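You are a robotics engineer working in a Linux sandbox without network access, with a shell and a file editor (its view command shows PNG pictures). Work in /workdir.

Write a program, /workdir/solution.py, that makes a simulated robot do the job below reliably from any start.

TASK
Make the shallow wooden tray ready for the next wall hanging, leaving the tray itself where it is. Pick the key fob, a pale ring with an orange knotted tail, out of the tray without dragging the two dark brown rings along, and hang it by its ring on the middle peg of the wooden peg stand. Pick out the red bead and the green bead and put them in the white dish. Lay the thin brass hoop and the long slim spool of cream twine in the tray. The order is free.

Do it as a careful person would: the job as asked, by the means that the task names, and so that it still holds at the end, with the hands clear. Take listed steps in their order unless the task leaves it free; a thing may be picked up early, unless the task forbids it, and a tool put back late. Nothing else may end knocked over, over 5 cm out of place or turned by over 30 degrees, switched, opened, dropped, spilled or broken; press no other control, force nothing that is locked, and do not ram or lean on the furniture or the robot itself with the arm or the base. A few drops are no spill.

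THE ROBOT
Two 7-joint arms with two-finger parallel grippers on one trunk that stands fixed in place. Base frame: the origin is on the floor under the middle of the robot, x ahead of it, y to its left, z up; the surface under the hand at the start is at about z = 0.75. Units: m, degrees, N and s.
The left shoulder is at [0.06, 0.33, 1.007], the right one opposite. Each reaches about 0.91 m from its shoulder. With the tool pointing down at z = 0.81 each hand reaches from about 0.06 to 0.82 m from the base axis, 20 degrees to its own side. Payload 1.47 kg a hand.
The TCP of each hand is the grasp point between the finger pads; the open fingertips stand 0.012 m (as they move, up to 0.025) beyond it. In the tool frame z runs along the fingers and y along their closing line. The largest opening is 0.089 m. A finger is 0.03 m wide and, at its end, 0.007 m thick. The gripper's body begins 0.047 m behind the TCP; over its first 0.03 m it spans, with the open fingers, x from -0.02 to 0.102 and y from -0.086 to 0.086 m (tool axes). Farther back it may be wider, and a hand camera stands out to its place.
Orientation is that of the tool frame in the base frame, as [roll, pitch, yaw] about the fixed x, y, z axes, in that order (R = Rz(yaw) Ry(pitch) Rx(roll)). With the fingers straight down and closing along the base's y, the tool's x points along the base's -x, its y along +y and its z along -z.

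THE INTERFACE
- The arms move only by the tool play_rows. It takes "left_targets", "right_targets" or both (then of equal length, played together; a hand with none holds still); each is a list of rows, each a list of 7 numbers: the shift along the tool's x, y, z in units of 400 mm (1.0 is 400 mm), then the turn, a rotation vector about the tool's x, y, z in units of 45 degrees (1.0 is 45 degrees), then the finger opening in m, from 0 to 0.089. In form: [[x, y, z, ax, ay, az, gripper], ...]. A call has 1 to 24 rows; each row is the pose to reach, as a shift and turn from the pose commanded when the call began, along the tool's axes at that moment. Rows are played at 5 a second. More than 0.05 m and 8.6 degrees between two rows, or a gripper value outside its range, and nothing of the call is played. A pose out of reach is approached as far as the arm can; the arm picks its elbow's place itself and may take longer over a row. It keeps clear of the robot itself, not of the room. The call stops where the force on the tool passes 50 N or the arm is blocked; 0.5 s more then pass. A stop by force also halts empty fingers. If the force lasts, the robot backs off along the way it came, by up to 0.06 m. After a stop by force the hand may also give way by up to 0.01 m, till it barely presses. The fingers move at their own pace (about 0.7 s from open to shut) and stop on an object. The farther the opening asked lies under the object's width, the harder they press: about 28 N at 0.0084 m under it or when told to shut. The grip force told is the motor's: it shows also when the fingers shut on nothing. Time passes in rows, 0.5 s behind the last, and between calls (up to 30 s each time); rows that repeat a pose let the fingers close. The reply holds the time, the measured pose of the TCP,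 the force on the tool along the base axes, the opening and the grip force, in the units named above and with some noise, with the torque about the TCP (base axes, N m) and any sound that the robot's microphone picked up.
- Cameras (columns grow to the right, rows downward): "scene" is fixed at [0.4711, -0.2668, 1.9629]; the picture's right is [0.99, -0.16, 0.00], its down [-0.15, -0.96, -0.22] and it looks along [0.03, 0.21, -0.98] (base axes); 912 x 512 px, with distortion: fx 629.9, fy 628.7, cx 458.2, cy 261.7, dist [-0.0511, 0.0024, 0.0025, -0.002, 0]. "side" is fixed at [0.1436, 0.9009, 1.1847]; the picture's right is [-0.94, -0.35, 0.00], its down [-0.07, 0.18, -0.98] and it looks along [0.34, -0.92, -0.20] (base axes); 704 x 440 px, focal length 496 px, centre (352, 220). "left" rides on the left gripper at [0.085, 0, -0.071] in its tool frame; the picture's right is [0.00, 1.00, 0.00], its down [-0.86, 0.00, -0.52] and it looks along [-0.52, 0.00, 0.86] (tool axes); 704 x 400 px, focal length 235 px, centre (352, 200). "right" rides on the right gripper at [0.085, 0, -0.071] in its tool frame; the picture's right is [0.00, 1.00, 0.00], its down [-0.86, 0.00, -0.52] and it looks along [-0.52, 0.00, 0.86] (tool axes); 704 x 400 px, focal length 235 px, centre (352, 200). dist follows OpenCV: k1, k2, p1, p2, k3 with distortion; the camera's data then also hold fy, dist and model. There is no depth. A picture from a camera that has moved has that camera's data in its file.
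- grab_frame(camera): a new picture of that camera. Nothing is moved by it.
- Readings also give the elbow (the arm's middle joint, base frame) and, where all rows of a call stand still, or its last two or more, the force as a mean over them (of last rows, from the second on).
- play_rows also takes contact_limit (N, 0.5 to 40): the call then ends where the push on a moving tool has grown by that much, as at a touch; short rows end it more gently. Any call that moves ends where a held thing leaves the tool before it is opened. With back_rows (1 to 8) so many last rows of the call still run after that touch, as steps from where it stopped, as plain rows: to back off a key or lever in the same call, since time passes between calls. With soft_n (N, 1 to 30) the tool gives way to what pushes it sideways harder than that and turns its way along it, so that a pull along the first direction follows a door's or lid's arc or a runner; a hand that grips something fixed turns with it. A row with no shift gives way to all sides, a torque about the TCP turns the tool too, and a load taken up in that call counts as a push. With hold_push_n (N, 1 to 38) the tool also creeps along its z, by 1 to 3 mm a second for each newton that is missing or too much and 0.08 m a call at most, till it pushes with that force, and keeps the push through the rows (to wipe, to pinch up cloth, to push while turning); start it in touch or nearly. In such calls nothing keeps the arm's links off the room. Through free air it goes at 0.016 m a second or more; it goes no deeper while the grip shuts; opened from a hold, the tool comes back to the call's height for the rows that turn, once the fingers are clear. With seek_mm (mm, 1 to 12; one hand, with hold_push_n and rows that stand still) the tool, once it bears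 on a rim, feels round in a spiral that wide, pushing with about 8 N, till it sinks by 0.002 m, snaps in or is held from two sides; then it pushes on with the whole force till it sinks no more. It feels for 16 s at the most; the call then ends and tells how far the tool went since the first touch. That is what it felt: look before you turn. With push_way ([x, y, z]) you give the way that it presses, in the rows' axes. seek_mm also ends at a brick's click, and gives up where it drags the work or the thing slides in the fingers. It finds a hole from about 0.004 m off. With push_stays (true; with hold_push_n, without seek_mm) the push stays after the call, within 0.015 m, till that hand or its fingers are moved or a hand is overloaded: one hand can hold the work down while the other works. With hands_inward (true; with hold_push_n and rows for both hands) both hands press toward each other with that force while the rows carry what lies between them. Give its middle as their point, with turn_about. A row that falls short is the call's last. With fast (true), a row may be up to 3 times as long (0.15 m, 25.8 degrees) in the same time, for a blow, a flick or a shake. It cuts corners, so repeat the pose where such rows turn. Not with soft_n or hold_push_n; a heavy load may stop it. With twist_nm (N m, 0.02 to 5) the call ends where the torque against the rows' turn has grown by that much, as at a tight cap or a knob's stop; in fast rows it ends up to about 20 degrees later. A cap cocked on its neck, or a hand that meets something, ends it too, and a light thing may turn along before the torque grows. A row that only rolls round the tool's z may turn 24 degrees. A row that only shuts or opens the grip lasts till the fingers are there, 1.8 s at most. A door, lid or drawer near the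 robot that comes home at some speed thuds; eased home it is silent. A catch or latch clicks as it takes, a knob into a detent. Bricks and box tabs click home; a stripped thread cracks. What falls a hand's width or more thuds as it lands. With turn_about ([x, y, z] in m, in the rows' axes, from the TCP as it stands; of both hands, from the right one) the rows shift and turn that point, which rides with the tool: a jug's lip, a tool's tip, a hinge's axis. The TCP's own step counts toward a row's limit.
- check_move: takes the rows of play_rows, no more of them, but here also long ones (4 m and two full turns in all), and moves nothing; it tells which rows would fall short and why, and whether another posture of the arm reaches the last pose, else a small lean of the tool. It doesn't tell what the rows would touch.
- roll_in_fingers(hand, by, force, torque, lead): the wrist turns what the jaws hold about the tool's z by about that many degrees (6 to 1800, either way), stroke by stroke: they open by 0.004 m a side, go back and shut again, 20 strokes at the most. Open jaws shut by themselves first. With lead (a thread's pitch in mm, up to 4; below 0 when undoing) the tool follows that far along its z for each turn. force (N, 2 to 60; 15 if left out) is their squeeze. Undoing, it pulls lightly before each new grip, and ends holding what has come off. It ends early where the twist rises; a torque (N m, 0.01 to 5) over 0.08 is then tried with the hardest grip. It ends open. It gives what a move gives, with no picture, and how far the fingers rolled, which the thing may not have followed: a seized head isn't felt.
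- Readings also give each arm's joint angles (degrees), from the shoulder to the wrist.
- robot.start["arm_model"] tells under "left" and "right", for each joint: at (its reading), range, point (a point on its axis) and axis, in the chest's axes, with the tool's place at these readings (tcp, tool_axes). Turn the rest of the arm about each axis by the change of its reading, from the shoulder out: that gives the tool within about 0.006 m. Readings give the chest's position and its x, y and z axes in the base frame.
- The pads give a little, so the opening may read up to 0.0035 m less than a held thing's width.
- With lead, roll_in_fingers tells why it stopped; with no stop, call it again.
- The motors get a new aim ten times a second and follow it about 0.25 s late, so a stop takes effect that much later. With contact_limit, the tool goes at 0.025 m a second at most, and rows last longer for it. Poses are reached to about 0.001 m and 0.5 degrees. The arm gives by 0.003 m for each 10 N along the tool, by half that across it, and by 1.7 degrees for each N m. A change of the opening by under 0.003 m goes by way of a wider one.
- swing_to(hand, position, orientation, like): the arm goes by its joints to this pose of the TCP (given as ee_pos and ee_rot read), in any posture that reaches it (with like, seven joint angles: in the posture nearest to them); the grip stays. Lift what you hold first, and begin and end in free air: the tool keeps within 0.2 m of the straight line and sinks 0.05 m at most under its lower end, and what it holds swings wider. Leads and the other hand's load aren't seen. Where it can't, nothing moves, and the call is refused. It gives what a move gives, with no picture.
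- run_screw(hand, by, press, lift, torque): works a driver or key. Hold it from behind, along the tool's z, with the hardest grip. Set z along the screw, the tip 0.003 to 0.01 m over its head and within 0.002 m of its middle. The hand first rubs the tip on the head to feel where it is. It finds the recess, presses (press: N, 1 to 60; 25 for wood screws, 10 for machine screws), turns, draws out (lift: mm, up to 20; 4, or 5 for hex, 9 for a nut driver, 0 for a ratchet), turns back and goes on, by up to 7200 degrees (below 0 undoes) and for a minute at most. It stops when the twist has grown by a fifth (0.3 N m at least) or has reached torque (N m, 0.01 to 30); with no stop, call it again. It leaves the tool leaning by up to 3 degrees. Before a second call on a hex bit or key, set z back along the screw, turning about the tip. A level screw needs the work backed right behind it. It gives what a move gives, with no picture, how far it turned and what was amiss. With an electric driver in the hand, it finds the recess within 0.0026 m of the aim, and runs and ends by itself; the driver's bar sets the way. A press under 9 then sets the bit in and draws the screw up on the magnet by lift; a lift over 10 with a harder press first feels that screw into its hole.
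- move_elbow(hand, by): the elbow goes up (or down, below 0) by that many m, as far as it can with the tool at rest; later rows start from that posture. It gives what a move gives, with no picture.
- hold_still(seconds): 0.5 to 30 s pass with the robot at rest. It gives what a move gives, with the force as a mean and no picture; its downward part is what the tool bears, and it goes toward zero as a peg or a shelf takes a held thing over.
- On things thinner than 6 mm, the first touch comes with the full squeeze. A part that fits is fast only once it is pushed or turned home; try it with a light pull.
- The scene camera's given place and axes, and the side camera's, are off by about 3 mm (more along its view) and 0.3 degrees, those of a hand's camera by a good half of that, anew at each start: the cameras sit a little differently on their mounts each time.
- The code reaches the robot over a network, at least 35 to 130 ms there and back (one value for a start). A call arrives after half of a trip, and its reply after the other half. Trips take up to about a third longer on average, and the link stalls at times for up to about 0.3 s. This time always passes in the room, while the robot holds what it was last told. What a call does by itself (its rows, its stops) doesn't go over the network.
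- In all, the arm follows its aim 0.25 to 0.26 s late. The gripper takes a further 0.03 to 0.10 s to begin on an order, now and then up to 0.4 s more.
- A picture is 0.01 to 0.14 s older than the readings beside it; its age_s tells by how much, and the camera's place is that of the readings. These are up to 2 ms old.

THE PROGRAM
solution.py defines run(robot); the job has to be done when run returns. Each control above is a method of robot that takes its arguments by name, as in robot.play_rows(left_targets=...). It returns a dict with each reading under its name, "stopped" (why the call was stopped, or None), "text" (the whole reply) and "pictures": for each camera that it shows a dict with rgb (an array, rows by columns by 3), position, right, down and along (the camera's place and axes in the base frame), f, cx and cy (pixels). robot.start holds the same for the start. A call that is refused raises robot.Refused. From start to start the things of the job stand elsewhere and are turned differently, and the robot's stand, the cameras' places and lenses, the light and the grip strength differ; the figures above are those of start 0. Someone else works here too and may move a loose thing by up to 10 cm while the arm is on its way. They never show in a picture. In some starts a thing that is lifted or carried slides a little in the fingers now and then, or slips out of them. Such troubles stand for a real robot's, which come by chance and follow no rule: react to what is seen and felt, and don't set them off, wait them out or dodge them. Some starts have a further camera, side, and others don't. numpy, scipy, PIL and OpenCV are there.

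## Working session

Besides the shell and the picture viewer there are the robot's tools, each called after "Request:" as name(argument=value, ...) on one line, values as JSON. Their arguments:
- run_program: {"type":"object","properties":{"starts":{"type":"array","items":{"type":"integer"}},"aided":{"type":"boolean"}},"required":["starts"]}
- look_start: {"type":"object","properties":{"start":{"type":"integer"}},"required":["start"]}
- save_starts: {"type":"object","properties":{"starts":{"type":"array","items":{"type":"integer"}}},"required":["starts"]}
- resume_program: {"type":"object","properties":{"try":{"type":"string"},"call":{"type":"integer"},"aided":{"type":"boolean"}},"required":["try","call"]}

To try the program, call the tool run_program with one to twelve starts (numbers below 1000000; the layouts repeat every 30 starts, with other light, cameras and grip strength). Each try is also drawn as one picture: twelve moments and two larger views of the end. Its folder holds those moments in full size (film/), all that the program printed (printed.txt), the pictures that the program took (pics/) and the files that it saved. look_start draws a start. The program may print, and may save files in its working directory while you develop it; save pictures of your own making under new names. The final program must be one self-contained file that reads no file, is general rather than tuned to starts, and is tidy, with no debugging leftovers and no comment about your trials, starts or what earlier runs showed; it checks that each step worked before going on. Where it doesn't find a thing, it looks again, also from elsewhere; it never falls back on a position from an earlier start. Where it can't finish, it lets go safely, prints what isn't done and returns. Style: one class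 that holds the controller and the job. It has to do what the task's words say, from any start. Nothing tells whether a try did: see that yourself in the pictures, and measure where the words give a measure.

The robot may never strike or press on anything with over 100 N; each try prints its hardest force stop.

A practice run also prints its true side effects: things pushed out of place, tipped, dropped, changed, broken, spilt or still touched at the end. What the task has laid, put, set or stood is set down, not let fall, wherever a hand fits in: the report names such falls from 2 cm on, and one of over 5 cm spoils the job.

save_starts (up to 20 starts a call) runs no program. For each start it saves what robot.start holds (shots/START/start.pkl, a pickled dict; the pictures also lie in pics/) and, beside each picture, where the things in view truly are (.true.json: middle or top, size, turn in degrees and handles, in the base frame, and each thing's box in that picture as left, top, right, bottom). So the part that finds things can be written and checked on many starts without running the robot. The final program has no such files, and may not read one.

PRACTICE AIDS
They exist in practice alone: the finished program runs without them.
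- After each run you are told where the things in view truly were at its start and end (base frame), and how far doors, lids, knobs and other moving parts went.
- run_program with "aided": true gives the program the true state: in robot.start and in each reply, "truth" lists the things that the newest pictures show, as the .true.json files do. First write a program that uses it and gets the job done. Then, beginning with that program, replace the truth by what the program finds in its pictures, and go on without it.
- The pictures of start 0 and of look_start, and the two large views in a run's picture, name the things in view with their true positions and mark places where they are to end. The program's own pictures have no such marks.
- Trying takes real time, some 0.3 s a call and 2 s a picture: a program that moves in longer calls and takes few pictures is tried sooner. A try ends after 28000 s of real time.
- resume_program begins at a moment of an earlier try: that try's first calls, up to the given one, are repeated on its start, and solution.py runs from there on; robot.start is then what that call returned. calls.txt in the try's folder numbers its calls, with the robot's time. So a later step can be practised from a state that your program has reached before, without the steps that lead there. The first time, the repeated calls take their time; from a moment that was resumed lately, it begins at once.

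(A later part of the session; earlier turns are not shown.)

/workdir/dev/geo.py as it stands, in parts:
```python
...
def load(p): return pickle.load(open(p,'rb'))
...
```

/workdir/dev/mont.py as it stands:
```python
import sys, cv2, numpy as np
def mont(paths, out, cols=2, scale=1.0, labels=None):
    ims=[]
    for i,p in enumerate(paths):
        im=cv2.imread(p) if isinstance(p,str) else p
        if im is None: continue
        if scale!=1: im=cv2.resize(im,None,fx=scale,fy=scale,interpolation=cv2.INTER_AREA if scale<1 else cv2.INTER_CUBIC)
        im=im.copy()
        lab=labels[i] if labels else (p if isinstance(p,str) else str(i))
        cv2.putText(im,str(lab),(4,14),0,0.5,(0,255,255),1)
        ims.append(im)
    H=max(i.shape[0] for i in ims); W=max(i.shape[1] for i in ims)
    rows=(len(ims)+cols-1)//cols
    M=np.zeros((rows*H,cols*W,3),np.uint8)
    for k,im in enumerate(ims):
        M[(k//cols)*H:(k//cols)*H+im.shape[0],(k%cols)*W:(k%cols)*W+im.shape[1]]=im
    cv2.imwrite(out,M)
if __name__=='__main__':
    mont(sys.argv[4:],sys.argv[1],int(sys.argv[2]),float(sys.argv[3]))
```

```bash
cd /workdir; cut -c1-200 runs/017_start1/printed.txt | sed -n '231,420p' | grep -v "^  t=.* r n=" | sed 's/ F=\[[^]]*\]//; s/ e=\[[^]]*\]//'
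```

```text
  t=334.3 l n=4 [0.662, 0.263, 0.828, -10.649, 14.85] w=0.0395 j=[-10, 28, 17, 110, -13, 29, 4]   
  t=341.6 l n=14 [0.639, 0.244, 0.825, -7.076, 14.601] w=0.0395 j=[-6, 25, 15, 115, -13, 27, 10]  stopped in row 3 (left hand): the held thing left the tool;
spool: it slipped out of the fingers.
  t=343.2 l n=5 [0.64, 0.243, 0.826, -7.238, 14.651] w=0.0515 j=[-5, 25, 14, 114, -14, 27, 11]   
  t=344.3 l n=2 [0.641, 0.243, 0.828, -7.319, 14.825] w=0.0515 j=[-6, 25, 15, 115, -13, 27, 11]   
  t=345.9 l n=5 [0.56, 0.255, 0.865, -8.507, 25.1] w=0.0883 j=[-11, 5, 19, 141, -6, 9, 4]   
   TRUTH pic 35 twine spool [0.661, 0.263, 0.774] -> [0.638, 0.235, 0.774] yaw 83.0 tilt 91
  pic 35 left
    find spool in 35 half 0.12: e=(0.7,-4.7) a=-3/83 s=0.96 | e=(59.5,120.4) a=109/83 s=0.48 0.4s
  t=348.1 l n=5 [0.639, 0.229, 0.828, -2.991, 15.05] w=0.0554 j=[-3, 25, 13, 114, -16, 27, 19]   
  pic 36 left
    find spool in 36 half 0.02: e=(-5.2,0.1) a=175/83 s=1.06 0.3s
  t=349.5 l n=2 [0.633, 0.235, 0.828, -5.257, 15.05] w=0.0554 j=[-4, 24, 14, 116, -15, 26, 16]   
  t=351.4 l n=6 [0.633, 0.236, 0.802, -5.253, 15.075] w=0.0554 j=[-4, 27, 13, 117, -17, 23, 16] {'contact_limit': 2}  
  t=353.4 l n=7 [0.633, 0.236, 0.785, -5.289, 14.888] w=0.0554 j=[-3, 29, 12, 116, -17, 21, 17] {'contact_limit': 2}  
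  t=357.0 l n=5 [0.634, 0.237, 0.786, -5.332, 14.794] w=0.0369 j=[-3, 29, 12, 116, -17, 22, 17]   
  t=358.6 l n=4 [0.632, 0.235, 0.828, -5.246, 15.2] w=0.0369 j=[-5, 23, 14, 117, -14, 26, 15]   
  t=365.2 l n=13 [0.365, -0.037, 0.827, 46.79, 15.05] w=0.0369 j=[42, 16, 14, 122, -25, 49, 120]   
  pic 37 left
    find tray in 37 half 0.12: e=(0.6,-1.4) a=94/-86 s=0.52 | e=(37.4,41.0) a=4/-86 s=0.26 0.9s
  t=371.6 l n=4 [0.366, -0.037, 0.864, 46.832, 15.0] w=0.0369 j=[41, 12, 15, 121, -22, 53, 117]   
  pic 38 left
    find tray in 38 half 0.12: e=(1.9,-2.6) a=94/-86 s=0.58 | e=(-36.2,33.3) a=-1/-86 s=0.31 1.3s
    rings ['e=(-0.1,-5.1) a=0/-86 s=0.76', 'e=(1.6,-4.1) a=1/-86 s=0.82']
    find spool in 38 half 0.03: e=(7.2,13.3) a=37/138 s=0.40 0.3s
  t=377.0 l n=11 [0.634, 0.235, 0.828, -5.335, 15.0] w=0.0369 j=[-2, 24, 12, 116, -12, 26, 13]   
  t=379.8 l n=7 [0.633, 0.235, 0.793, -5.355, 14.95] w=0.0369 j=[-1, 28, 10, 117, -14, 22, 15] {'contact_limit': 2}  
  t=381.3 l n=7 [0.634, 0.236, 0.788, -5.374, 14.9] w=0.0369 j=[-1, 28, 10, 116, -15, 21, 15] {'contact_limit': 2} stopped in row 4 (left hand): the force on the
  t=382.9 l n=5 [0.633, 0.235, 0.788, -5.374, 14.95] w=0.0499 j=[0, 28, 10, 116, -15, 21, 15]   
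  t=384.6 l n=5 [0.632, 0.234, 0.828, -5.32, 15.0] w=0.0499 j=[-2, 23, 12, 116, -12, 26, 14]   
spool: it did not lie level in the fingers.
  t=386.4 l n=5 [0.632, 0.235, 0.828, -5.347, 15.0] w=0.062 j=[-2, 23, 12, 117, -12, 26, 14]   
  t=387.4 l n=2 [0.632, 0.235, 0.828, -5.361, 15.0] w=0.062 j=[-2, 23, 12, 117, -12, 26, 14]   
  t=389.0 l n=5 [0.554, 0.25, 0.865, -9.183, 25.15] w=0.089 j=[-8, 4, 17, 142, -3, 9, 2]   
   TRUTH pic 39 twine spool [0.372, -0.032, 0.849] -> [0.641, 0.235, 0.773] yaw 88.0 tilt 93
  pic 39 left
    find spool in 39 half 0.12: e=(0.9,-1.7) a=-2/88 s=0.93 | e=(56.9,120.6) a=109/88 s=0.48 0.6s
  t=391.4 l n=5 [0.642, 0.234, 0.828, -1.647, 14.95] w=0.0561 j=[-1, 25, 11, 114, -14, 28, 18]   
  pic 40 left
    find spool in 40 half 0.02: e=(-2.8,0.8) a=-2/88 s=0.98 0.3s
  t=392.9 l n=2 [0.638, 0.236, 0.828, -2.336, 14.95] w=0.0561 j=[-1, 24, 11, 115, -14, 27, 18]   
  t=394.8 l n=6 [0.638, 0.236, 0.801, -2.255, 14.925] w=0.0561 j=[0, 27, 10, 115, -15, 24, 19] {'contact_limit': 2}  
  t=396.8 l n=7 [0.638, 0.235, 0.785, -2.215, 14.912] w=0.0561 j=[0, 29, 9, 115, -16, 22, 20] {'contact_limit': 2}  
  t=398.8 l n=5 [0.638, 0.235, 0.785, -2.359, 14.956] w=0.0397 j=[0, 29, 10, 115, -16, 21, 19]   
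  t=399.9 l n=4 [0.638, 0.236, 0.798, -2.504, 15.1] w=0.0397 j=[-1, 28, 10, 116, -15, 23, 18]  stopped in row 3 (left hand): the held thing left the tool; the c
spool: it slipped out of the fingers.
  t=401.5 l n=5 [0.638, 0.236, 0.797, -2.515, 15.2] w=0.0514 j=[0, 28, 10, 116, -16, 22, 19]   
  t=402.9 l n=4 [0.637, 0.235, 0.828, -2.521, 15.25] w=0.0514 j=[-1, 24, 11, 116, -14, 26, 17]   
  t=404.6 l n=5 [0.559, 0.248, 0.864, -9.232, 24.9] w=0.0885 j=[-8, 5, 16, 141, -6, 10, 5]   
   TRUTH pic 41 twine spool [0.641, 0.235, 0.773] -> [0.641, 0.241, 0.773] yaw 87.0 tilt 93
  pic 41 left
    find spool in 41 half 0.12: e=(1.5,-0.9) a=-3/87 s=0.89 | e=(-6.9,-91.4) a=90/87 s=0.48 0.8s
  t=407.1 l n=5 [0.642, 0.24, 0.829, -2.619, 14.95] w=0.0556 j=[-2, 24, 11, 114, -13, 28, 16]   
  pic 42 left
    find spool in 42 half 0.02: e=(-4.9,-2.1) a=-3/87 s=0.94 0.4s
  t=408.7 l n=2 [0.636, 0.239, 0.828, -3.5, 15.0] w=0.0556 j=[-2, 24, 12, 116, -13, 27, 16]   
  t=410.5 l n=6 [0.637, 0.239, 0.801, -3.474, 15.0] w=0.0556 j=[-1, 27, 10, 116, -15, 23, 17] {'contact_limit': 2}  
  t=412.5 l n=7 [0.637, 0.239, 0.785, -3.488, 14.95] w=0.0556 j=[-1, 29, 10, 116, -15, 21, 17] {'contact_limit': 2}  
  t=414.1 l n=5 [0.637, 0.239, 0.785, -3.481, 14.925] w=0.0371 j=[0, 29, 9, 116, -16, 21, 17]   
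  t=415.6 l n=4 [0.636, 0.239, 0.828, -3.463, 14.95] w=0.0371 j=[-2, 24, 11, 116, -13, 27, 15]   
  t=424.3 l n=13 [0.366, -0.032, 0.829, 44.63, 15.05] w=0.0371 j=[43, 14, 12, 124, -25, 47, 118]   
  pic 43 left
    find tray in 43 half 0.12: e=(0.7,-1.8) a=94/-86 s=0.55 | e=(-37.3,25.2) a=171/-86 s=0.31 2.1s
  t=434.3 l n=4 [0.366, -0.032, 0.865, 44.628, 15.1] w=0.0371 j=[43, 11, 13, 122, -22, 53, 115]   
  pic 44 left
    find tray in 44 half 0.12: e=(0.8,-2.0) a=94/-86 s=0.62 | e=(-38.9,33.8) a=-1/-86 s=0.36 1.5s
    rings ['e=(0.5,-5.3) a=3/-86 s=0.77', 'e=(1.1,-4.1) a=2/-86 s=0.83']
    find spool in 44 half 0.03:  0.3s
  t=439.9 l n=11 [0.636, 0.238, 0.826, -3.564, 15.0] w=0.0371 j=[1, 24, 8, 116, -10, 26, 13]   
  t=442.7 l n=7 [0.636, 0.238, 0.793, -3.621, 15.0] w=0.0371 j=[2, 28, 7, 116, -11, 22, 14] {'contact_limit': 2}  
  t=444.5 l n=7 [0.638, 0.239, 0.784, -3.674, 14.8] w=0.0371 j=[3, 29, 6, 115, -12, 21, 14] {'contact_limit': 2} stopped in row 6 (left hand): the force on the too
  t=446.1 l n=5 [0.638, 0.24, 0.784, -3.674, 14.8] w=0.05 j=[2, 29, 6, 116, -12, 21, 14]   
  t=447.8 l n=5 [0.636, 0.239, 0.827, -3.313, 14.95] w=0.05 j=[2, 24, 8, 116, -10, 26, 14]   
spool: it did not lie level in the fingers.
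  t=449.6 l n=5 [0.635, 0.239, 0.827, -3.243, 14.925] w=0.0621 j=[2, 24, 8, 116, -10, 26, 14]   
  t=450.6 l n=2 [0.635, 0.239, 0.828, -3.209, 14.912] w=0.0621 j=[2, 23, 8, 116, -10, 26, 14]   
  t=452.2 l n=5 [0.559, 0.251, 0.865, -9.004, 25.2] w=0.0886 j=[-4, 4, 12, 142, -3, 9, 2]   
   TRUTH pic 45 twine spool [0.366, -0.032, 0.853] -> [0.638, 0.229, 0.773] yaw 83.0 tilt 93
  pic 45 left
    find spool in 45 half 0.12: e=(7.4,-1.0) a=174/83 s=0.95 | e=(-20.7,2.0) a=175/83 s=0.92 0.7s
  t=454.7 l n=5 [0.645, 0.227, 0.829, -5.867, 14.95] w=0.056 j=[2, 25, 9, 113, -10, 27, 12]   
  pic 46 left
    find spool in 46 half 0.02: e=(-4.3,-1.3) a=176/83 s=0.97 0.5s
  t=456.4 l n=2 [0.633, 0.228, 0.828, -3.99, 15.0] w=0.056 j=[3, 23, 8, 116, -10, 26, 14]   
  t=458.2 l n=6 [0.634, 0.228, 0.801, -4.045, 14.95] w=0.056 j=[3, 27, 7, 116, -11, 23, 15] {'contact_limit': 2}  
  t=460.3 l n=7 [0.634, 0.228, 0.785, -4.06, 14.925] w=0.056 j=[4, 29, 6, 116, -12, 21, 16] {'contact_limit': 2}  
  t=462.3 l n=5 [0.635, 0.228, 0.786, -4.117, 14.963] w=0.0382 j=[4, 29, 6, 116, -12, 21, 15]   
  t=463.7 l n=4 [0.634, 0.228, 0.827, -3.727, 15.0] w=0.0382 j=[3, 24, 7, 116, -10, 26, 15]   
  t=473.2 l n=13 [0.365, -0.031, 0.828, 44.298, 14.9] w=0.0375 j=[47, 14, 8, 124, -23, 46, 116]   
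  pic 47 left
    find tray in 47 half 0.12: e=(0.7,-1.5) a=94/-86 s=0.55 | e=(38.1,42.5) a=5/-86 s=0.31 1.3s
  t=482.6 l n=4 [0.366, -0.031, 0.865, 44.249, 14.95] w=0.0375 j=[47, 10, 9, 123, -21, 52, 113]   
  pic 48 left
    find tray in 48 half 0.12: e=(0.9,-2.1) a=94/-86 s=0.62 | e=(-38.7,33.6) a=-2/-86 s=0.37 1.5s
    rings ['e=(1.0,-4.7) a=1/-86 s=0.74', 'e=(1.9,-4.0) a=1/-86 s=0.81']
    find spool in 48 half 0.03:  0.3s
  t=487.4 l n=11 [0.634, 0.228, 0.828, -3.89, 14.95] w=0.0375 j=[6, 23, 5, 116, -7, 26, 12]   
  t=489.6 l n=8 [0.634, 0.228, 0.793, -3.795, 14.925] w=0.0375 j=[7, 28, 4, 116, -8, 22, 13] {'contact_limit': 2}  
  t=491.3 l n=7 [0.634, 0.228, 0.786, -3.7, 15.0] w=0.0375 j=[7, 28, 3, 116, -9, 21, 14] {'contact_limit': 2} stopped in row 5 (left hand): the force on the tool 
  t=493.1 l n=5 [0.634, 0.228, 0.786, -3.7, 14.95] w=0.0495 j=[7, 28, 3, 116, -9, 21, 14]   
  t=494.7 l n=5 [0.634, 0.228, 0.828, -4.04, 15.05] w=0.0495 j=[6, 23, 4, 116, -7, 26, 12]   
spool: it did not lie level in the fingers.
  t=496.6 l n=5 [0.634, 0.228, 0.827, -4.12, 15.075] w=0.0616 j=[6, 23, 4, 116, -7, 26, 12]   
  t=497.6 l n=2 [0.634, 0.227, 0.828, -4.16, 15.087] w=0.0616 j=[6, 23, 4, 116, -7, 26, 12]   
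  t=499.2 l n=5 [0.554, 0.243, 0.865, -10.034, 25.1] w=0.0889 j=[2, 3, 8, 142, -3, 9, 2]   
   TRUTH pic 49 twine spool [0.366, -0.03, 0.851] -> [0.633, 0.22, 0.773] yaw 83.0 tilt 93
  pic 49 left
    find spool in 49 half 0.12: e=(5.5,-2.1) a=175/83 s=1.01 | e=(50.3,135.9) a=97/83 s=0.47 0.6s
  t=501.6 l n=5 [0.638, 0.218, 0.828, -4.995, 14.95] w=0.0554 j=[6, 24, 5, 114, -8, 27, 12]   
  pic 50 left
    find spool in 50 half 0.02: e=(-3.9,-3.7) a=173/83 s=1.00 0.3s
  t=503.1 l n=2 [0.629, 0.216, 0.828, -6.67, 14.95] w=0.0554 j=[6, 23, 6, 117, -8, 26, 11]   
  t=504.9 l n=6 [0.629, 0.216, 0.801, -6.572, 14.925] w=0.0554 j=[6, 26, 5, 117, -9, 22, 12] {'contact_limit': 2}  
  t=506.9 l n=7 [0.629, 0.216, 0.785, -6.712, 15.062] w=0.0554 j=[6, 28, 5, 117, -9, 20, 12] {'contact_limit': 2}  
  t=508.6 l n=5 [0.629, 0.216, 0.785, -6.719, 15.131] w=0.0376 j=[7, 28, 5, 117, -9, 20, 12]   
  t=510.0 l n=4 [0.629, 0.216, 0.828, -6.846, 14.75] w=0.0376 j=[6, 23, 6, 116, -7, 27, 10]   
  t=517.5 l n=13 [0.365, -0.03, 0.827, 45.051, 15.05] w=0.0376 j=[51, 14, 4, 125, -22, 46, 116]   
  pic 51 left
    find tray in 51 half 0.12: e=(0.6,-1.5) a=95/-86 s=0.53 | e=(-35.8,24.5) a=170/-86 s=0.30 1.4s
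  t=526.4 l n=4 [0.365, -0.031, 0.864, 44.95, 15.05] w=0.0376 j=[51, 10, 5, 123, -20, 52, 114]   
  pic 52 left
    find tray in 52 half 0.12: e=(1.3,-3.0) a=94/-86 s=0.61 | e=(-38.6,35.1) a=1/-86 s=0.35 1.7s
    rings ['e=(1.0,-4.9) a=-1/-86 s=0.67', 'e=(1.6,-4.2) a=2/-86 s=0.84']
    find spool in 52 half 0.03:  0.3s
  t=531.6 l n=11 [0.629, 0.217, 0.83, -6.659, 15.0] w=0.0376 j=[9, 22, 3, 117, -4, 26, 8]   
  t=533.9 l n=8 [0.629, 0.217, 0.792, -6.617, 14.85] w=0.0376 j=[10, 27, 2, 117, -6, 21, 9] {'contact_limit': 2}  
  t=535.6 l n=7 [0.63, 0.217, 0.785, -6.575, 14.7] w=0.0376 j=[10, 28, 2, 117, -6, 21, 10] {'contact_limit': 2} stopped in row 6 (left hand): the force on the tool
  t=537.2 l n=5 [0.63, 0.217, 0.785, -6.575, 14.7] w=0.0503 j=[10, 28, 2, 117, -6, 20, 9]   
  t=538.9 l n=5 [0.629, 0.216, 0.827, -6.896, 15.05] w=0.0503 j=[9, 23, 3, 117, -5, 25, 8]   
spool: it did not lie level in the fingers.
  t=540.7 l n=5 [0.628, 0.216, 0.827, -6.911, 15.075] w=0.0623 j=[9, 23, 3, 117, -5, 25, 8]   
  t=541.7 l n=2 [0.628, 0.216, 0.828, -6.919, 15.088] w=0.0623 j=[9, 23, 3, 117, -5, 25, 8]   
  t=543.3 l n=5 [0.551, 0.233, 0.865, -11.282, 25.15] w=0.0884 j=[6, 4, 5, 142, -2, 9, 1]   
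   TRUTH pic 53 twine spool [0.367, -0.029, 0.851] -> [0.632, 0.208, 0.773] yaw 81.0 tilt 93
  pic 53 left
    find spool in 53 half 0.12: e=(4.5,-1.3) a=172/81 s=0.99 | e=(53.8,140.6) a=115/81 s=0.47 0.5s
== hoop
  t=546.7 l n=11 [0.38, 0.44, 1.101, -0.15, 15.05] w=0.0884 j=[-7, -40, -11, 133, -3, 72, -16]   
  pic 54 right
    find hoop in 54 half 0.12: e=(1.2,-0.2) a=-1/-93 s=0.55 | e=(45.8,-12.4) a=-0/-93 s=0.11 0.0s
    find tray in 54 half 0.1: e=(-0.1,-0.0) a=94/-86 s=0.70 | e=(43.8,-35.8) a=4/-86 s=0.50 0.9s
    rings ['e=(1.0,-4.9) a=-1/-86 s=0.67', 'e=(-1.1,-6.4) a=-1/-86 s=0.87']
== fob
  pic 55 right
    find stand in 55 half 0.12: e=(3.8,-3.8) a=1/0 s=0.65 | e=(3.7,-3.9) a=1/0 s=0.65 0.8s
    tail 0.99
== green bead
  pic 56 right
    find green bead in 56 half 0.12: e=(0.1,0.0) a=1/-57 s=0.85 | e=(-49.4,-0.5) a=0/90 s=0.00 0.0s
    find dish in 56 half 0.1: e=(1.0,-0.9) a=-2/90 s=0.83 0.0s
== red bead
  pic 57 right
    find red bead in 57 half 0.12: e=(1.2,0.2) a=-0/-67 s=0.94 | e=(-104.3,-38.3) a=0/90 s=0.00 0.0s
    find dish in 57 half 0.1: e=(-0.4,-2.3) a=2/90 s=0.80 | e=(-26.2,2.0) a=-2/90 s=0.42 0.0s
Not in its place: spool.
```

```bash
cd /workdir; cut -c1-260 runs/017_start2/printed.txt | grep -v "^  t=\|^  pic\|find red\|find green\|rings\|find dish" | cut -c1-150
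```

```text
    find tray in left half 0.6: e=(0.9,1.2) a=90/-90 s=0.75 | e=(394.8,-187.4) a=91/-90 s=0.62 6.4s
    find tray in right half 0.6: e=(-1.6,-6.0) a=90/-90 s=0.76 | e=(387.8,-198.4) a=89/-90 s=0.50 6.3s
    find tray in 2 half 0.12: e=(-0.6,-0.9) a=90/-90 s=0.74 | e=(-5.3,-76.7) a=86/-90 s=0.45 1.5s
    find fob in 2 half 0.12: e=(0.2,1.0) a=90/90 s=0.82 | e=(-8.7,-102.4) a=-105/90 s=0.57 1.4s
== red bead
    find tray in 3 half 0.1: e=(0.4,0.1) a=90/-90 s=0.75 | e=(-39.5,-36.0) a=-0/-90 s=0.42 1.5s
    find fob in 3 half 0.12: e=(-0.5,1.3) a=90/90 s=0.84 | e=(-9.1,-101.2) a=-104/90 s=0.57 1.5s
== green bead
    find tray in 7 half 0.1: e=(0.4,1.0) a=90/-90 s=0.75 | e=(-40.0,-38.9) a=-0/-90 s=0.51 1.4s
    find fob in 7 half 0.12: e=(0.0,2.0) a=90/90 s=0.83 | e=(-6.5,-100.0) a=-102/90 s=0.54 1.7s
== fob
    find fob in 11 half 0.12: e=(0.5,0.7) a=90/90 s=0.84 | e=(-9.7,-102.2) a=-107/90 s=0.53 1.4s
    find tray in 11 half 0.1: e=(-0.6,-1.9) a=90/-90 s=0.69 | e=(-0.6,-74.2) a=90/-90 s=0.42 1.4s
    find fob in 12 half 0.02: e=(-0.6,0.4) a=90/90 s=0.84 0.5s
    find stand in 13 half 0.13: e=(3.8,2.1) a=-3/0 s=0.71 | e=(3.9,2.0) a=-3/0 s=0.71 1.5s
    held ring [43.9  0.6 19.8] [([0.541, -0.131, 1.089], -90.0, 90)]
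    find stand in 14 half 0.02: e=(3.2,0.2) a=-1/0 s=0.61 | e=(3.2,0.2) a=-1/0 s=0.61 0.8s
    held ring [39.2 -0.1 20.7] [([0.633, -0.12, 1.095], -93.0, 90)]
   TRUTH pic 15 knotted key fob [0.633, -0.12, 1.095] -> [0.733, -0.129, 1.079] yaw -91.0 tilt 90
    find stand in 15 half 0.12: e=(4.3,-1.3) a=0/0 s=0.72 | e=(4.2,-1.3) a=0/0 s=0.72 1.5s
    tail 1.00
== hoop
    find hoop in left half 0.6: e=(2.0,3.2) a=1/-113 s=0.31 | e=(61.9,512.1) a=1/-113 s=0.07 0.2s
    find hoop in right half 0.6: e=(-2.4,-1.1) a=1/-113 s=0.41 | e=(-50.4,-104.5) a=-2/-113 s=0.06 0.2s
    find hoop in 16 half 0.12: e=(1.5,-0.3) a=1/-113 s=0.94 | e=(21.2,-112.9) a=2/-113 s=0.10 0.1s
    find hoop in 17 half 0.02: e=(0.4,-0.3) a=0/-113 s=0.96 0.0s
hoop: it slipped out of the fingers.
   TRUTH pic 18 brass hoop [0.329, -0.338, 0.752] -> [0.339, -0.145, 0.752] yaw -97.0 tilt 0
    find hoop in 18 half 0.12: e=(1.2,0.4) a=3/-97 s=0.95 0.1s
    find hoop in 19 half 0.02: e=(0.6,0.1) a=-1/-97 s=0.93 0.0s
    find tray in 20 half 0.12: e=(0.5,-0.9) a=90/-90 s=0.59 | e=(-48.6,-48.8) a=5/-90 s=0.37 1.4s
    find hoop in 20 half 0.03: e=(-0.3,-0.7) a=2/-98 s=0.60 0.0s
   TRUTH pic 21 brass hoop [0.349, 0.056, 0.795] -> [0.349, 0.054, 0.758] yaw -98.0 tilt 0
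    find hoop in 21 half 0.12: e=(0.8,1.1) a=0/-98 s=0.55 | e=(46.5,-16.5) a=-1/-98 s=0.17 0.1s
    find tray in 21 half 0.1: e=(-0.4,2.0) a=90/-90 s=0.72 | e=(40.5,-39.9) a=-1/-90 s=0.46 1.4s
== spool
    find spool in left half 0.6: e=(34.0,52.0) a=0/-124 s=0.54 | e=(-281.0,247.0) a=0/-124 s=0.54 0.0s
    find spool in right half 0.6: e=(10.0,70.0) a=0/-124 s=0.53 | e=(-281.0,223.0) a=0/-124 s=0.53 0.0s
    find spool in 22 half 0.12: e=(-0.5,-3.6) a=148/-124 s=0.88 | e=(-19.8,85.9) a=95/-124 s=0.52 0.5s
    find spool in 23 half 0.12: e=(-2.6,-2.8) a=148/-124 s=0.87 | e=(-23.9,94.2) a=93/-124 s=0.49 0.5s
    find spool in 24 half 0.02: e=(18.5,-14.0) a=151/-124 s=0.81 | e=(-6.1,1.1) a=148/-124 s=0.81 0.3s
    find tray in 25 half 0.12: e=(-1.9,0.8) a=90/-90 s=0.56 | e=(-40.8,-39.7) a=1/-90 s=0.44 1.3s
    find spool in 25 half 0.03:  0.3s
spool: it did not lie level in the fingers.
   TRUTH pic 26 twine spool [0.334, 0.086, 0.807] -> [0.707, 0.306, 0.772] yaw -126.0 tilt 92
    find spool in 26 half 0.12: e=(-3.2,-2.8) a=152/-126 s=0.90 | e=(-18.5,94.3) a=85/-126 s=0.56 0.5s
    find spool in 27 half 0.02: e=(-5.8,0.6) a=152/-126 s=0.85 | e=(19.9,-13.9) a=154/-126 s=0.81 0.3s
    find tray in 28 half 0.12: e=(-2.6,-0.4) a=90/-90 s=0.58 | e=(-40.9,-39.9) a=2/-90 s=0.39 1.4s
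    find spool in 28 half 0.03:  0.3s
spool: it did not lie level in the fingers.
   TRUTH pic 29 twine spool [0.353, 0.066, 0.813] -> [0.688, 0.299, 0.773] yaw 50.0 tilt 93
    find spool in 29 half 0.12: e=(2.5,-5.6) a=131/50 s=0.79 | e=(15.0,63.2) a=110/50 s=0.58 0.4s
    find spool in 30 half 0.02: e=(-7.9,7.1) a=131/50 s=0.81 0.3s
spool: it slipped out of the fingers.
   TRUTH pic 31 twine spool [0.688, 0.299, 0.773] -> [0.498, 0.162, 0.772] yaw 40.0 tilt 92
    find spool in 31 half 0.12: e=(0.0,-3.7) a=125/40 s=0.92 | e=(-9.1,137.1) a=89/40 s=0.39 0.4s
    find spool in 32 half 0.02: e=(-2.7,2.1) a=123/40 s=0.87 0.2s
    find tray in 33 half 0.12: e=(-2.2,0.2) a=90/-89 s=0.52 | e=(-40.9,-40.4) a=2/-89 s=0.39 0.9s
    find tray in 34 half 0.12: e=(-2.5,-1.2) a=90/-89 s=0.51 | e=(-42.1,-41.6) a=1/-89 s=0.42 1.0s
    find tray in 35 half 0.12: e=(-0.8,-2.6) a=92/-89 s=0.43 1.1s
   TRUTH pic 36 twine spool [0.35, 0.065, 0.979] -> [0.496, 0.159, 0.772] yaw 44.0 tilt 92
    find tray in 36 half 0.12: e=(-0.3,-0.7) a=91/-89 s=0.75 | e=(-2.7,-77.6) a=88/-89 s=0.44 1.4s
spool: the tray was not where it had been seen.
    find spool in 37 half 0.12: e=(-1.1,-3.0) a=125/44 s=0.89 | e=(-5.4,138.1) a=90/44 s=0.40 0.5s
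    find tray in 37 half 0.1: e=(-2.3,-5.4) a=91/-89 s=0.74 | e=(-40.9,-47.6) a=2/-89 s=0.49 1.7s
    find spool in 38 half 0.02: e=(-1.0,-1.4) a=126/44 s=0.87 0.3s
   TRUTH pic 39 brass hoop [0.348, 0.054, 0.758] -> [0.345, 0.053, 0.758] yaw -96.0 tilt 0
   TRUTH pic 39 ring tray [0.357, 0.103, 0.763] -> [0.353, 0.102, 0.763] yaw -88.0 tilt 0
   TRUTH pic 39 small wooden ring [0.316, 0.182, 0.761] -> [0.312, 0.181, 0.761] yaw -88.0 tilt 0
   TRUTH pic 39 large wooden ring [0.391, 0.178, 0.761] -> [0.387, 0.178, 0.761] yaw -88.0 tilt 0
    find tray in 39 half 0.12: e=(-2.0,0.8) a=92/-88 s=0.49 | e=(-39.2,-40.9) a=3/-88 s=0.42 1.6s
    find tray in 40 half 0.12: e=(-1.9,0.4) a=92/-88 s=0.54 | e=(-40.9,-41.4) a=3/-88 s=0.52 1.4s
    find tray in 41 half 0.12: e=(-2.5,-2.1) a=92/-88 s=0.52 1.3s
   TRUTH pic 42 twine spool [0.335, 0.066, 0.976] -> [0.492, 0.158, 0.772] yaw 48.0 tilt 92
    find tray in 42 half 0.12: e=(-0.5,-0.9) a=92/-88 s=0.76 | e=(-4.2,-76.5) a=88/-88 s=0.46 1.4s
spool: the tray was not where it had been seen.
    find spool in 43 half 0.12: e=(-0.1,-2.8) a=127/48 s=0.90 | e=(-1.8,126.5) a=88/48 s=0.36 0.5s
    find tray in 43 half 0.1: e=(-1.6,-5.2) a=92/-88 s=0.74 | e=(-39.3,-47.9) a=3/-88 s=0.49 1.0s
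    find spool in 44 half 0.02: e=(-2.6,1.0) a=128/48 s=0.87 0.2s
   TRUTH pic 45 small wooden ring [0.312, 0.181, 0.761] -> [0.309, 0.18, 0.761] yaw -88.0 tilt 0
   TRUTH pic 45 large wooden ring [0.387, 0.178, 0.761] -> [0.384, 0.178, 0.761] yaw -88.0 tilt 0
    find tray in 45 half 0.12: e=(-2.2,0.7) a=92/-87 s=0.53 1.3s
    find tray in 46 half 0.12: e=(-1.9,-0.9) a=92/-87 s=0.52 1.3s
    find tray in 47 half 0.12:  1.1s
   TRUTH pic 48 twine spool [0.339, 0.064, 0.975] -> [0.49, 0.158, 0.772] yaw 48.0 tilt 93
    find tray in 48 half 0.12: e=(-0.5,-1.3) a=92/-87 s=0.75 | e=(-2.6,-76.2) a=89/-87 s=0.45 1.2s
spool: the tray was not where it had been seen.
    find spool in 49 half 0.12: e=(-0.2,-2.9) a=130/48 s=0.87 | e=(0.5,142.3) a=91/48 s=0.37 0.4s
    find tray in 49 half 0.1: e=(-2.3,-5.8) a=93/-87 s=0.75 | e=(-39.4,-48.8) a=4/-87 s=0.49 1.1s
    find spool in 50 half 0.02: e=(-3.0,2.0) a=130/48 s=0.85 0.3s
    find tray in 51 half 0.12: e=(-2.5,0.2) a=93/-87 s=0.57 | e=(-39.7,-42.5) a=5/-87 s=0.37 1.4s
    find spool in 51 half 0.03:  0.3s
spool: it did not lie level in the fingers.
   TRUTH pic 52 twine spool [0.343, 0.065, 0.817] -> [0.488, 0.157, 0.772] yaw 68.0 tilt 93
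    find spool in 52 half 0.12: e=(0.4,-3.0) a=130/68 s=0.88 | e=(2.2,141.5) a=89/68 s=0.36 0.4s
    find spool in 53 half 0.02: e=(-3.9,2.7) a=131/68 s=0.85 0.3s
   TRUTH pic 54 ring tray [0.349, 0.102, 0.763] -> [0.346, 0.102, 0.763] yaw -86.0 tilt 0
   TRUTH pic 54 small wooden ring [0.306, 0.18, 0.761] -> [0.303, 0.179, 0.761] yaw -87.0 tilt 0
   TRUTH pic 54 large wooden ring [0.381, 0.179, 0.761] -> [0.378, 0.179, 0.761] yaw -87.0 tilt 0
    find tray in 54 half 0.12: e=(-1.3,-0.2) a=94/-86 s=0.54 | e=(-37.8,-44.5) a=6/-86 s=0.36 1.5s
    find tray in 55 half 0.12: e=(-1.3,-2.8) a=94/-86 s=0.54 1.4s
    find tray in 56 half 0.12:  2.1s
   TRUTH pic 57 twine spool [0.337, 0.062, 0.979] -> [0.484, 0.153, 0.774] yaw -171.0 tilt 94
    find tray in 57 half 0.12: e=(0.4,-1.5) a=94/-86 s=0.76 | e=(1.1,-78.2) a=91/-86 s=0.45 0.8s
spool: the tray was not where it had been seen.
    find spool in 58 half 0.12: e=(1.2,-4.4) a=131/-171 s=0.90 | e=(33.1,164.1) a=169/-171 s=0.38 0.4s
    find tray in 58 half 0.1: e=(-1.2,-5.8) a=94/-86 s=0.75 | e=(-37.1,-50.1) a=5/-86 s=0.50 0.8s
== hoop
    find hoop in 59 half 0.12: e=(0.4,1.2) a=0/-94 s=0.59 | e=(46.8,-13.8) a=1/-94 s=0.19 0.0s
    find tray in 59 half 0.1: e=(0.2,0.8) a=94/-86 s=0.77 | e=(1.1,-87.4) a=89/-86 s=0.42 0.9s
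== fob
    find stand in 60 half 0.12: e=(4.4,-2.1) a=1/0 s=0.69 | e=(4.5,-2.0) a=1/0 s=0.69 1.1s
    tail 1.00
== green bead
== red bead
Not in its place: spool.
```

```bash
cd /workdir/dev; cat > pm.py <<'EOF'
import sys, pickle, cv2, glob
from mont import mont
run=glob.glob(f'/workdir/runs/{sys.argv[1]}')[0]
ns=[int(a) for a in sys.argv[4:]]
mont([cv2.imdecode(pickle.load(open(f'{run}/v{n:03d}.pkl','rb'))['png'],1) for n in ns],'/workdir/dev/m1.png',int(sys.argv[2]),float(sys.argv[3]),ns)
EOF
python3 pm.py 017_start2 2 1 24 25 27 28 33 39; cp m1.png m2.png; python3 pm.py 017_start1 2 1 26 27 34 37 38 44
python3 - <<'EOF'
import pickle,glob
for r,ns in (('017_start2',(24,25,27,28,32,33,34,39,45,51,54)),('017_start1',(26,27,28,29,32,34,36,37,38,43,44,47,51))):
    for n in ns:
        d=pickle.load(open(f'/workdir/runs/{r}/v{n:03d}.pkl','rb'))
        for t in d['truth']:
            if t['name']=='twine spool': print(r,n,d['tool'][0].round(3),d['width'],{k:v for k,v in t.items() if k not in('name','box')})
EOF
```

```text
017_start2 24 [0.711 0.316 0.829] 0.0562 {'centre': [0.714, 0.32, 0.77], 'size': [0.038, 0.038, 0.151], 'yaw': -124.0, 'tilt': 90, 'foot_top_z': [0.751, 0.79]}
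017_start2 25 [0.352 0.068 0.827] 0.0391 {'centre': [0.334, 0.086, 0.807], 'size': [0.038, 0.038, 0.151], 'yaw': 41.0, 'tilt': 90, 'foot_top_z': [0.784, 0.831]}
017_start2 27 [0.703 0.304 0.828] 0.0562 {'centre': [0.707, 0.306, 0.772], 'size': [0.038, 0.038, 0.151], 'yaw': -126.0, 'tilt': 92, 'foot_top_z': [0.746, 0.798]}
017_start2 28 [0.351 0.07  0.828] 0.0369 {'centre': [0.353, 0.066, 0.813], 'size': [0.038, 0.038, 0.151], 'yaw': -150.0, 'tilt': 92, 'foot_top_z': [0.788, 0.839]}
017_start2 32 [0.499 0.158 0.829] 0.056 {'centre': [0.498, 0.162, 0.772], 'size': [0.038, 0.038, 0.151], 'yaw': 40.0, 'tilt': 92, 'foot_top_z': [0.746, 0.799]}
017_start2 33 [0.346 0.066 0.828] 0.0368 {'centre': [0.348, 0.063, 0.815], 'size': [0.038, 0.038, 0.151], 'yaw': 39.0, 'tilt': 92, 'foot_top_z': [0.789, 0.842]}
017_start2 34 [0.346 0.067 0.864] 0.0368 {'centre': [0.348, 0.064, 0.852], 'size': [0.038, 0.038, 0.151], 'yaw': 40.0, 'tilt': 92, 'foot_top_z': [0.825, 0.878]}
017_start2 39 [0.337 0.064 0.829] 0.0368 {'centre': [0.336, 0.066, 0.816], 'size': [0.038, 0.038, 0.151], 'yaw': 31.0, 'tilt': 91, 'foot_top_z': [0.79, 0.841]}
017_start2 45 [0.343 0.068 0.828] 0.037 {'centre': [0.343, 0.066, 0.814], 'size': [0.038, 0.038, 0.151], 'yaw': 41.0, 'tilt': 92, 'foot_top_z': [0.788, 0.84]}
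017_start2 51 [0.341 0.068 0.829] 0.037 {'centre': [0.343, 0.065, 0.817], 'size': [0.038, 0.038, 0.151], 'yaw': 49.0, 'tilt': 92, 'foot_top_z': [0.79, 0.843]}
017_start2 54 [0.335 0.066 0.828] 0.0374 {'centre': [0.338, 0.063, 0.816], 'size': [0.038, 0.038, 0.151], 'yaw': 62.0, 'tilt': 93, 'foot_top_z': [0.792, 0.84]}
017_start1 26 [0.715 0.316 0.827] 0.0562 {'centre': [0.714, 0.32, 0.77], 'size': [0.038, 0.038, 0.151], 'yaw': -124.0, 'tilt': 90, 'foot_top_z': [0.751, 0.79]}
017_start1 27 [ 0.356 -0.034  0.828] 0.0377 {'centre': [0.359, -0.038, 0.814], 'size': [0.038, 0.038, 0.151], 'yaw': -145.0, 'tilt': 90, 'foot_top_z': [0.794, 0.834]}
017_start1 28 [ 0.356 -0.035  0.866] 0.0377 {'centre': [0.359, -0.039, 0.852], 'size': [0.038, 0.038, 0.151], 'yaw': -145.0, 'tilt': 90, 'foot_top_z': [0.831, 0.872]}
017_start1 29 [ 0.357 -0.033  0.989] 0.0377 {'centre': [0.36, -0.037, 0.975], 'size': [0.038, 0.038, 0.151], 'yaw': -145.0, 'tilt': 90, 'foot_top_z': [0.955, 0.996]}
017_start1 32 [0.72  0.318 0.827] 0.0558 {'centre': [0.716, 0.325, 0.772], 'size': [0.038, 0.038, 0.151], 'yaw': 65.0, 'tilt': 92, 'foot_top_z': [0.746, 0.799]}
017_start1 34 [0.656 0.263 0.827] 0.056 {'centre': [0.661, 0.263, 0.774], 'size': [0.038, 0.038, 0.151], 'yaw': 72.0, 'tilt': 87, 'foot_top_z': [0.743, 0.804]}
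017_start1 36 [0.64  0.228 0.828] 0.0554 {'centre': [0.638, 0.235, 0.774], 'size': [0.038, 0.038, 0.151], 'yaw': 83.0, 'tilt': 91, 'foot_top_z': [0.746, 0.802]}
017_start1 37 [ 0.365 -0.038  0.825] 0.0369 {'centre': [0.371, -0.032, 0.811], 'size': [0.038, 0.038, 0.151], 'yaw': 138.0, 'tilt': 91, 'foot_top_z': [0.786, 0.836]}
017_start1 38 [ 0.367 -0.037  0.864] 0.0369 {'centre': [0.372, -0.032, 0.849], 'size': [0.038, 0.038, 0.151], 'yaw': 138.0, 'tilt': 91, 'foot_top_z': [0.824, 0.874]}
017_start1 43 [ 0.365 -0.032  0.829] 0.0371 {'centre': [0.365, -0.032, 0.818], 'size': [0.038, 0.038, 0.151], 'yaw': 126.0, 'tilt': 93, 'foot_top_z': [0.79, 0.845]}
017_start1 44 [ 0.366 -0.032  0.865] 0.0371 {'centre': [0.366, -0.032, 0.853], 'size': [0.038, 0.038, 0.151], 'yaw': 126.0, 'tilt': 93, 'foot_top_z': [0.825, 0.881]}
017_start1 47 [ 0.366 -0.031  0.829] 0.0375 {'centre': [0.366, -0.031, 0.816], 'size': [0.038, 0.038, 0.151], 'yaw': 129.0, 'tilt': 92, 'foot_top_z': [0.788, 0.844]}
017_start1 51 [ 0.364 -0.03   0.827] 0.0376 {'centre': [0.366, -0.028, 0.815], 'size': [0.038, 0.038, 0.151], 'yaw': 129.0, 'tilt': 92, 'foot_top_z': [0.787, 0.843]}
```

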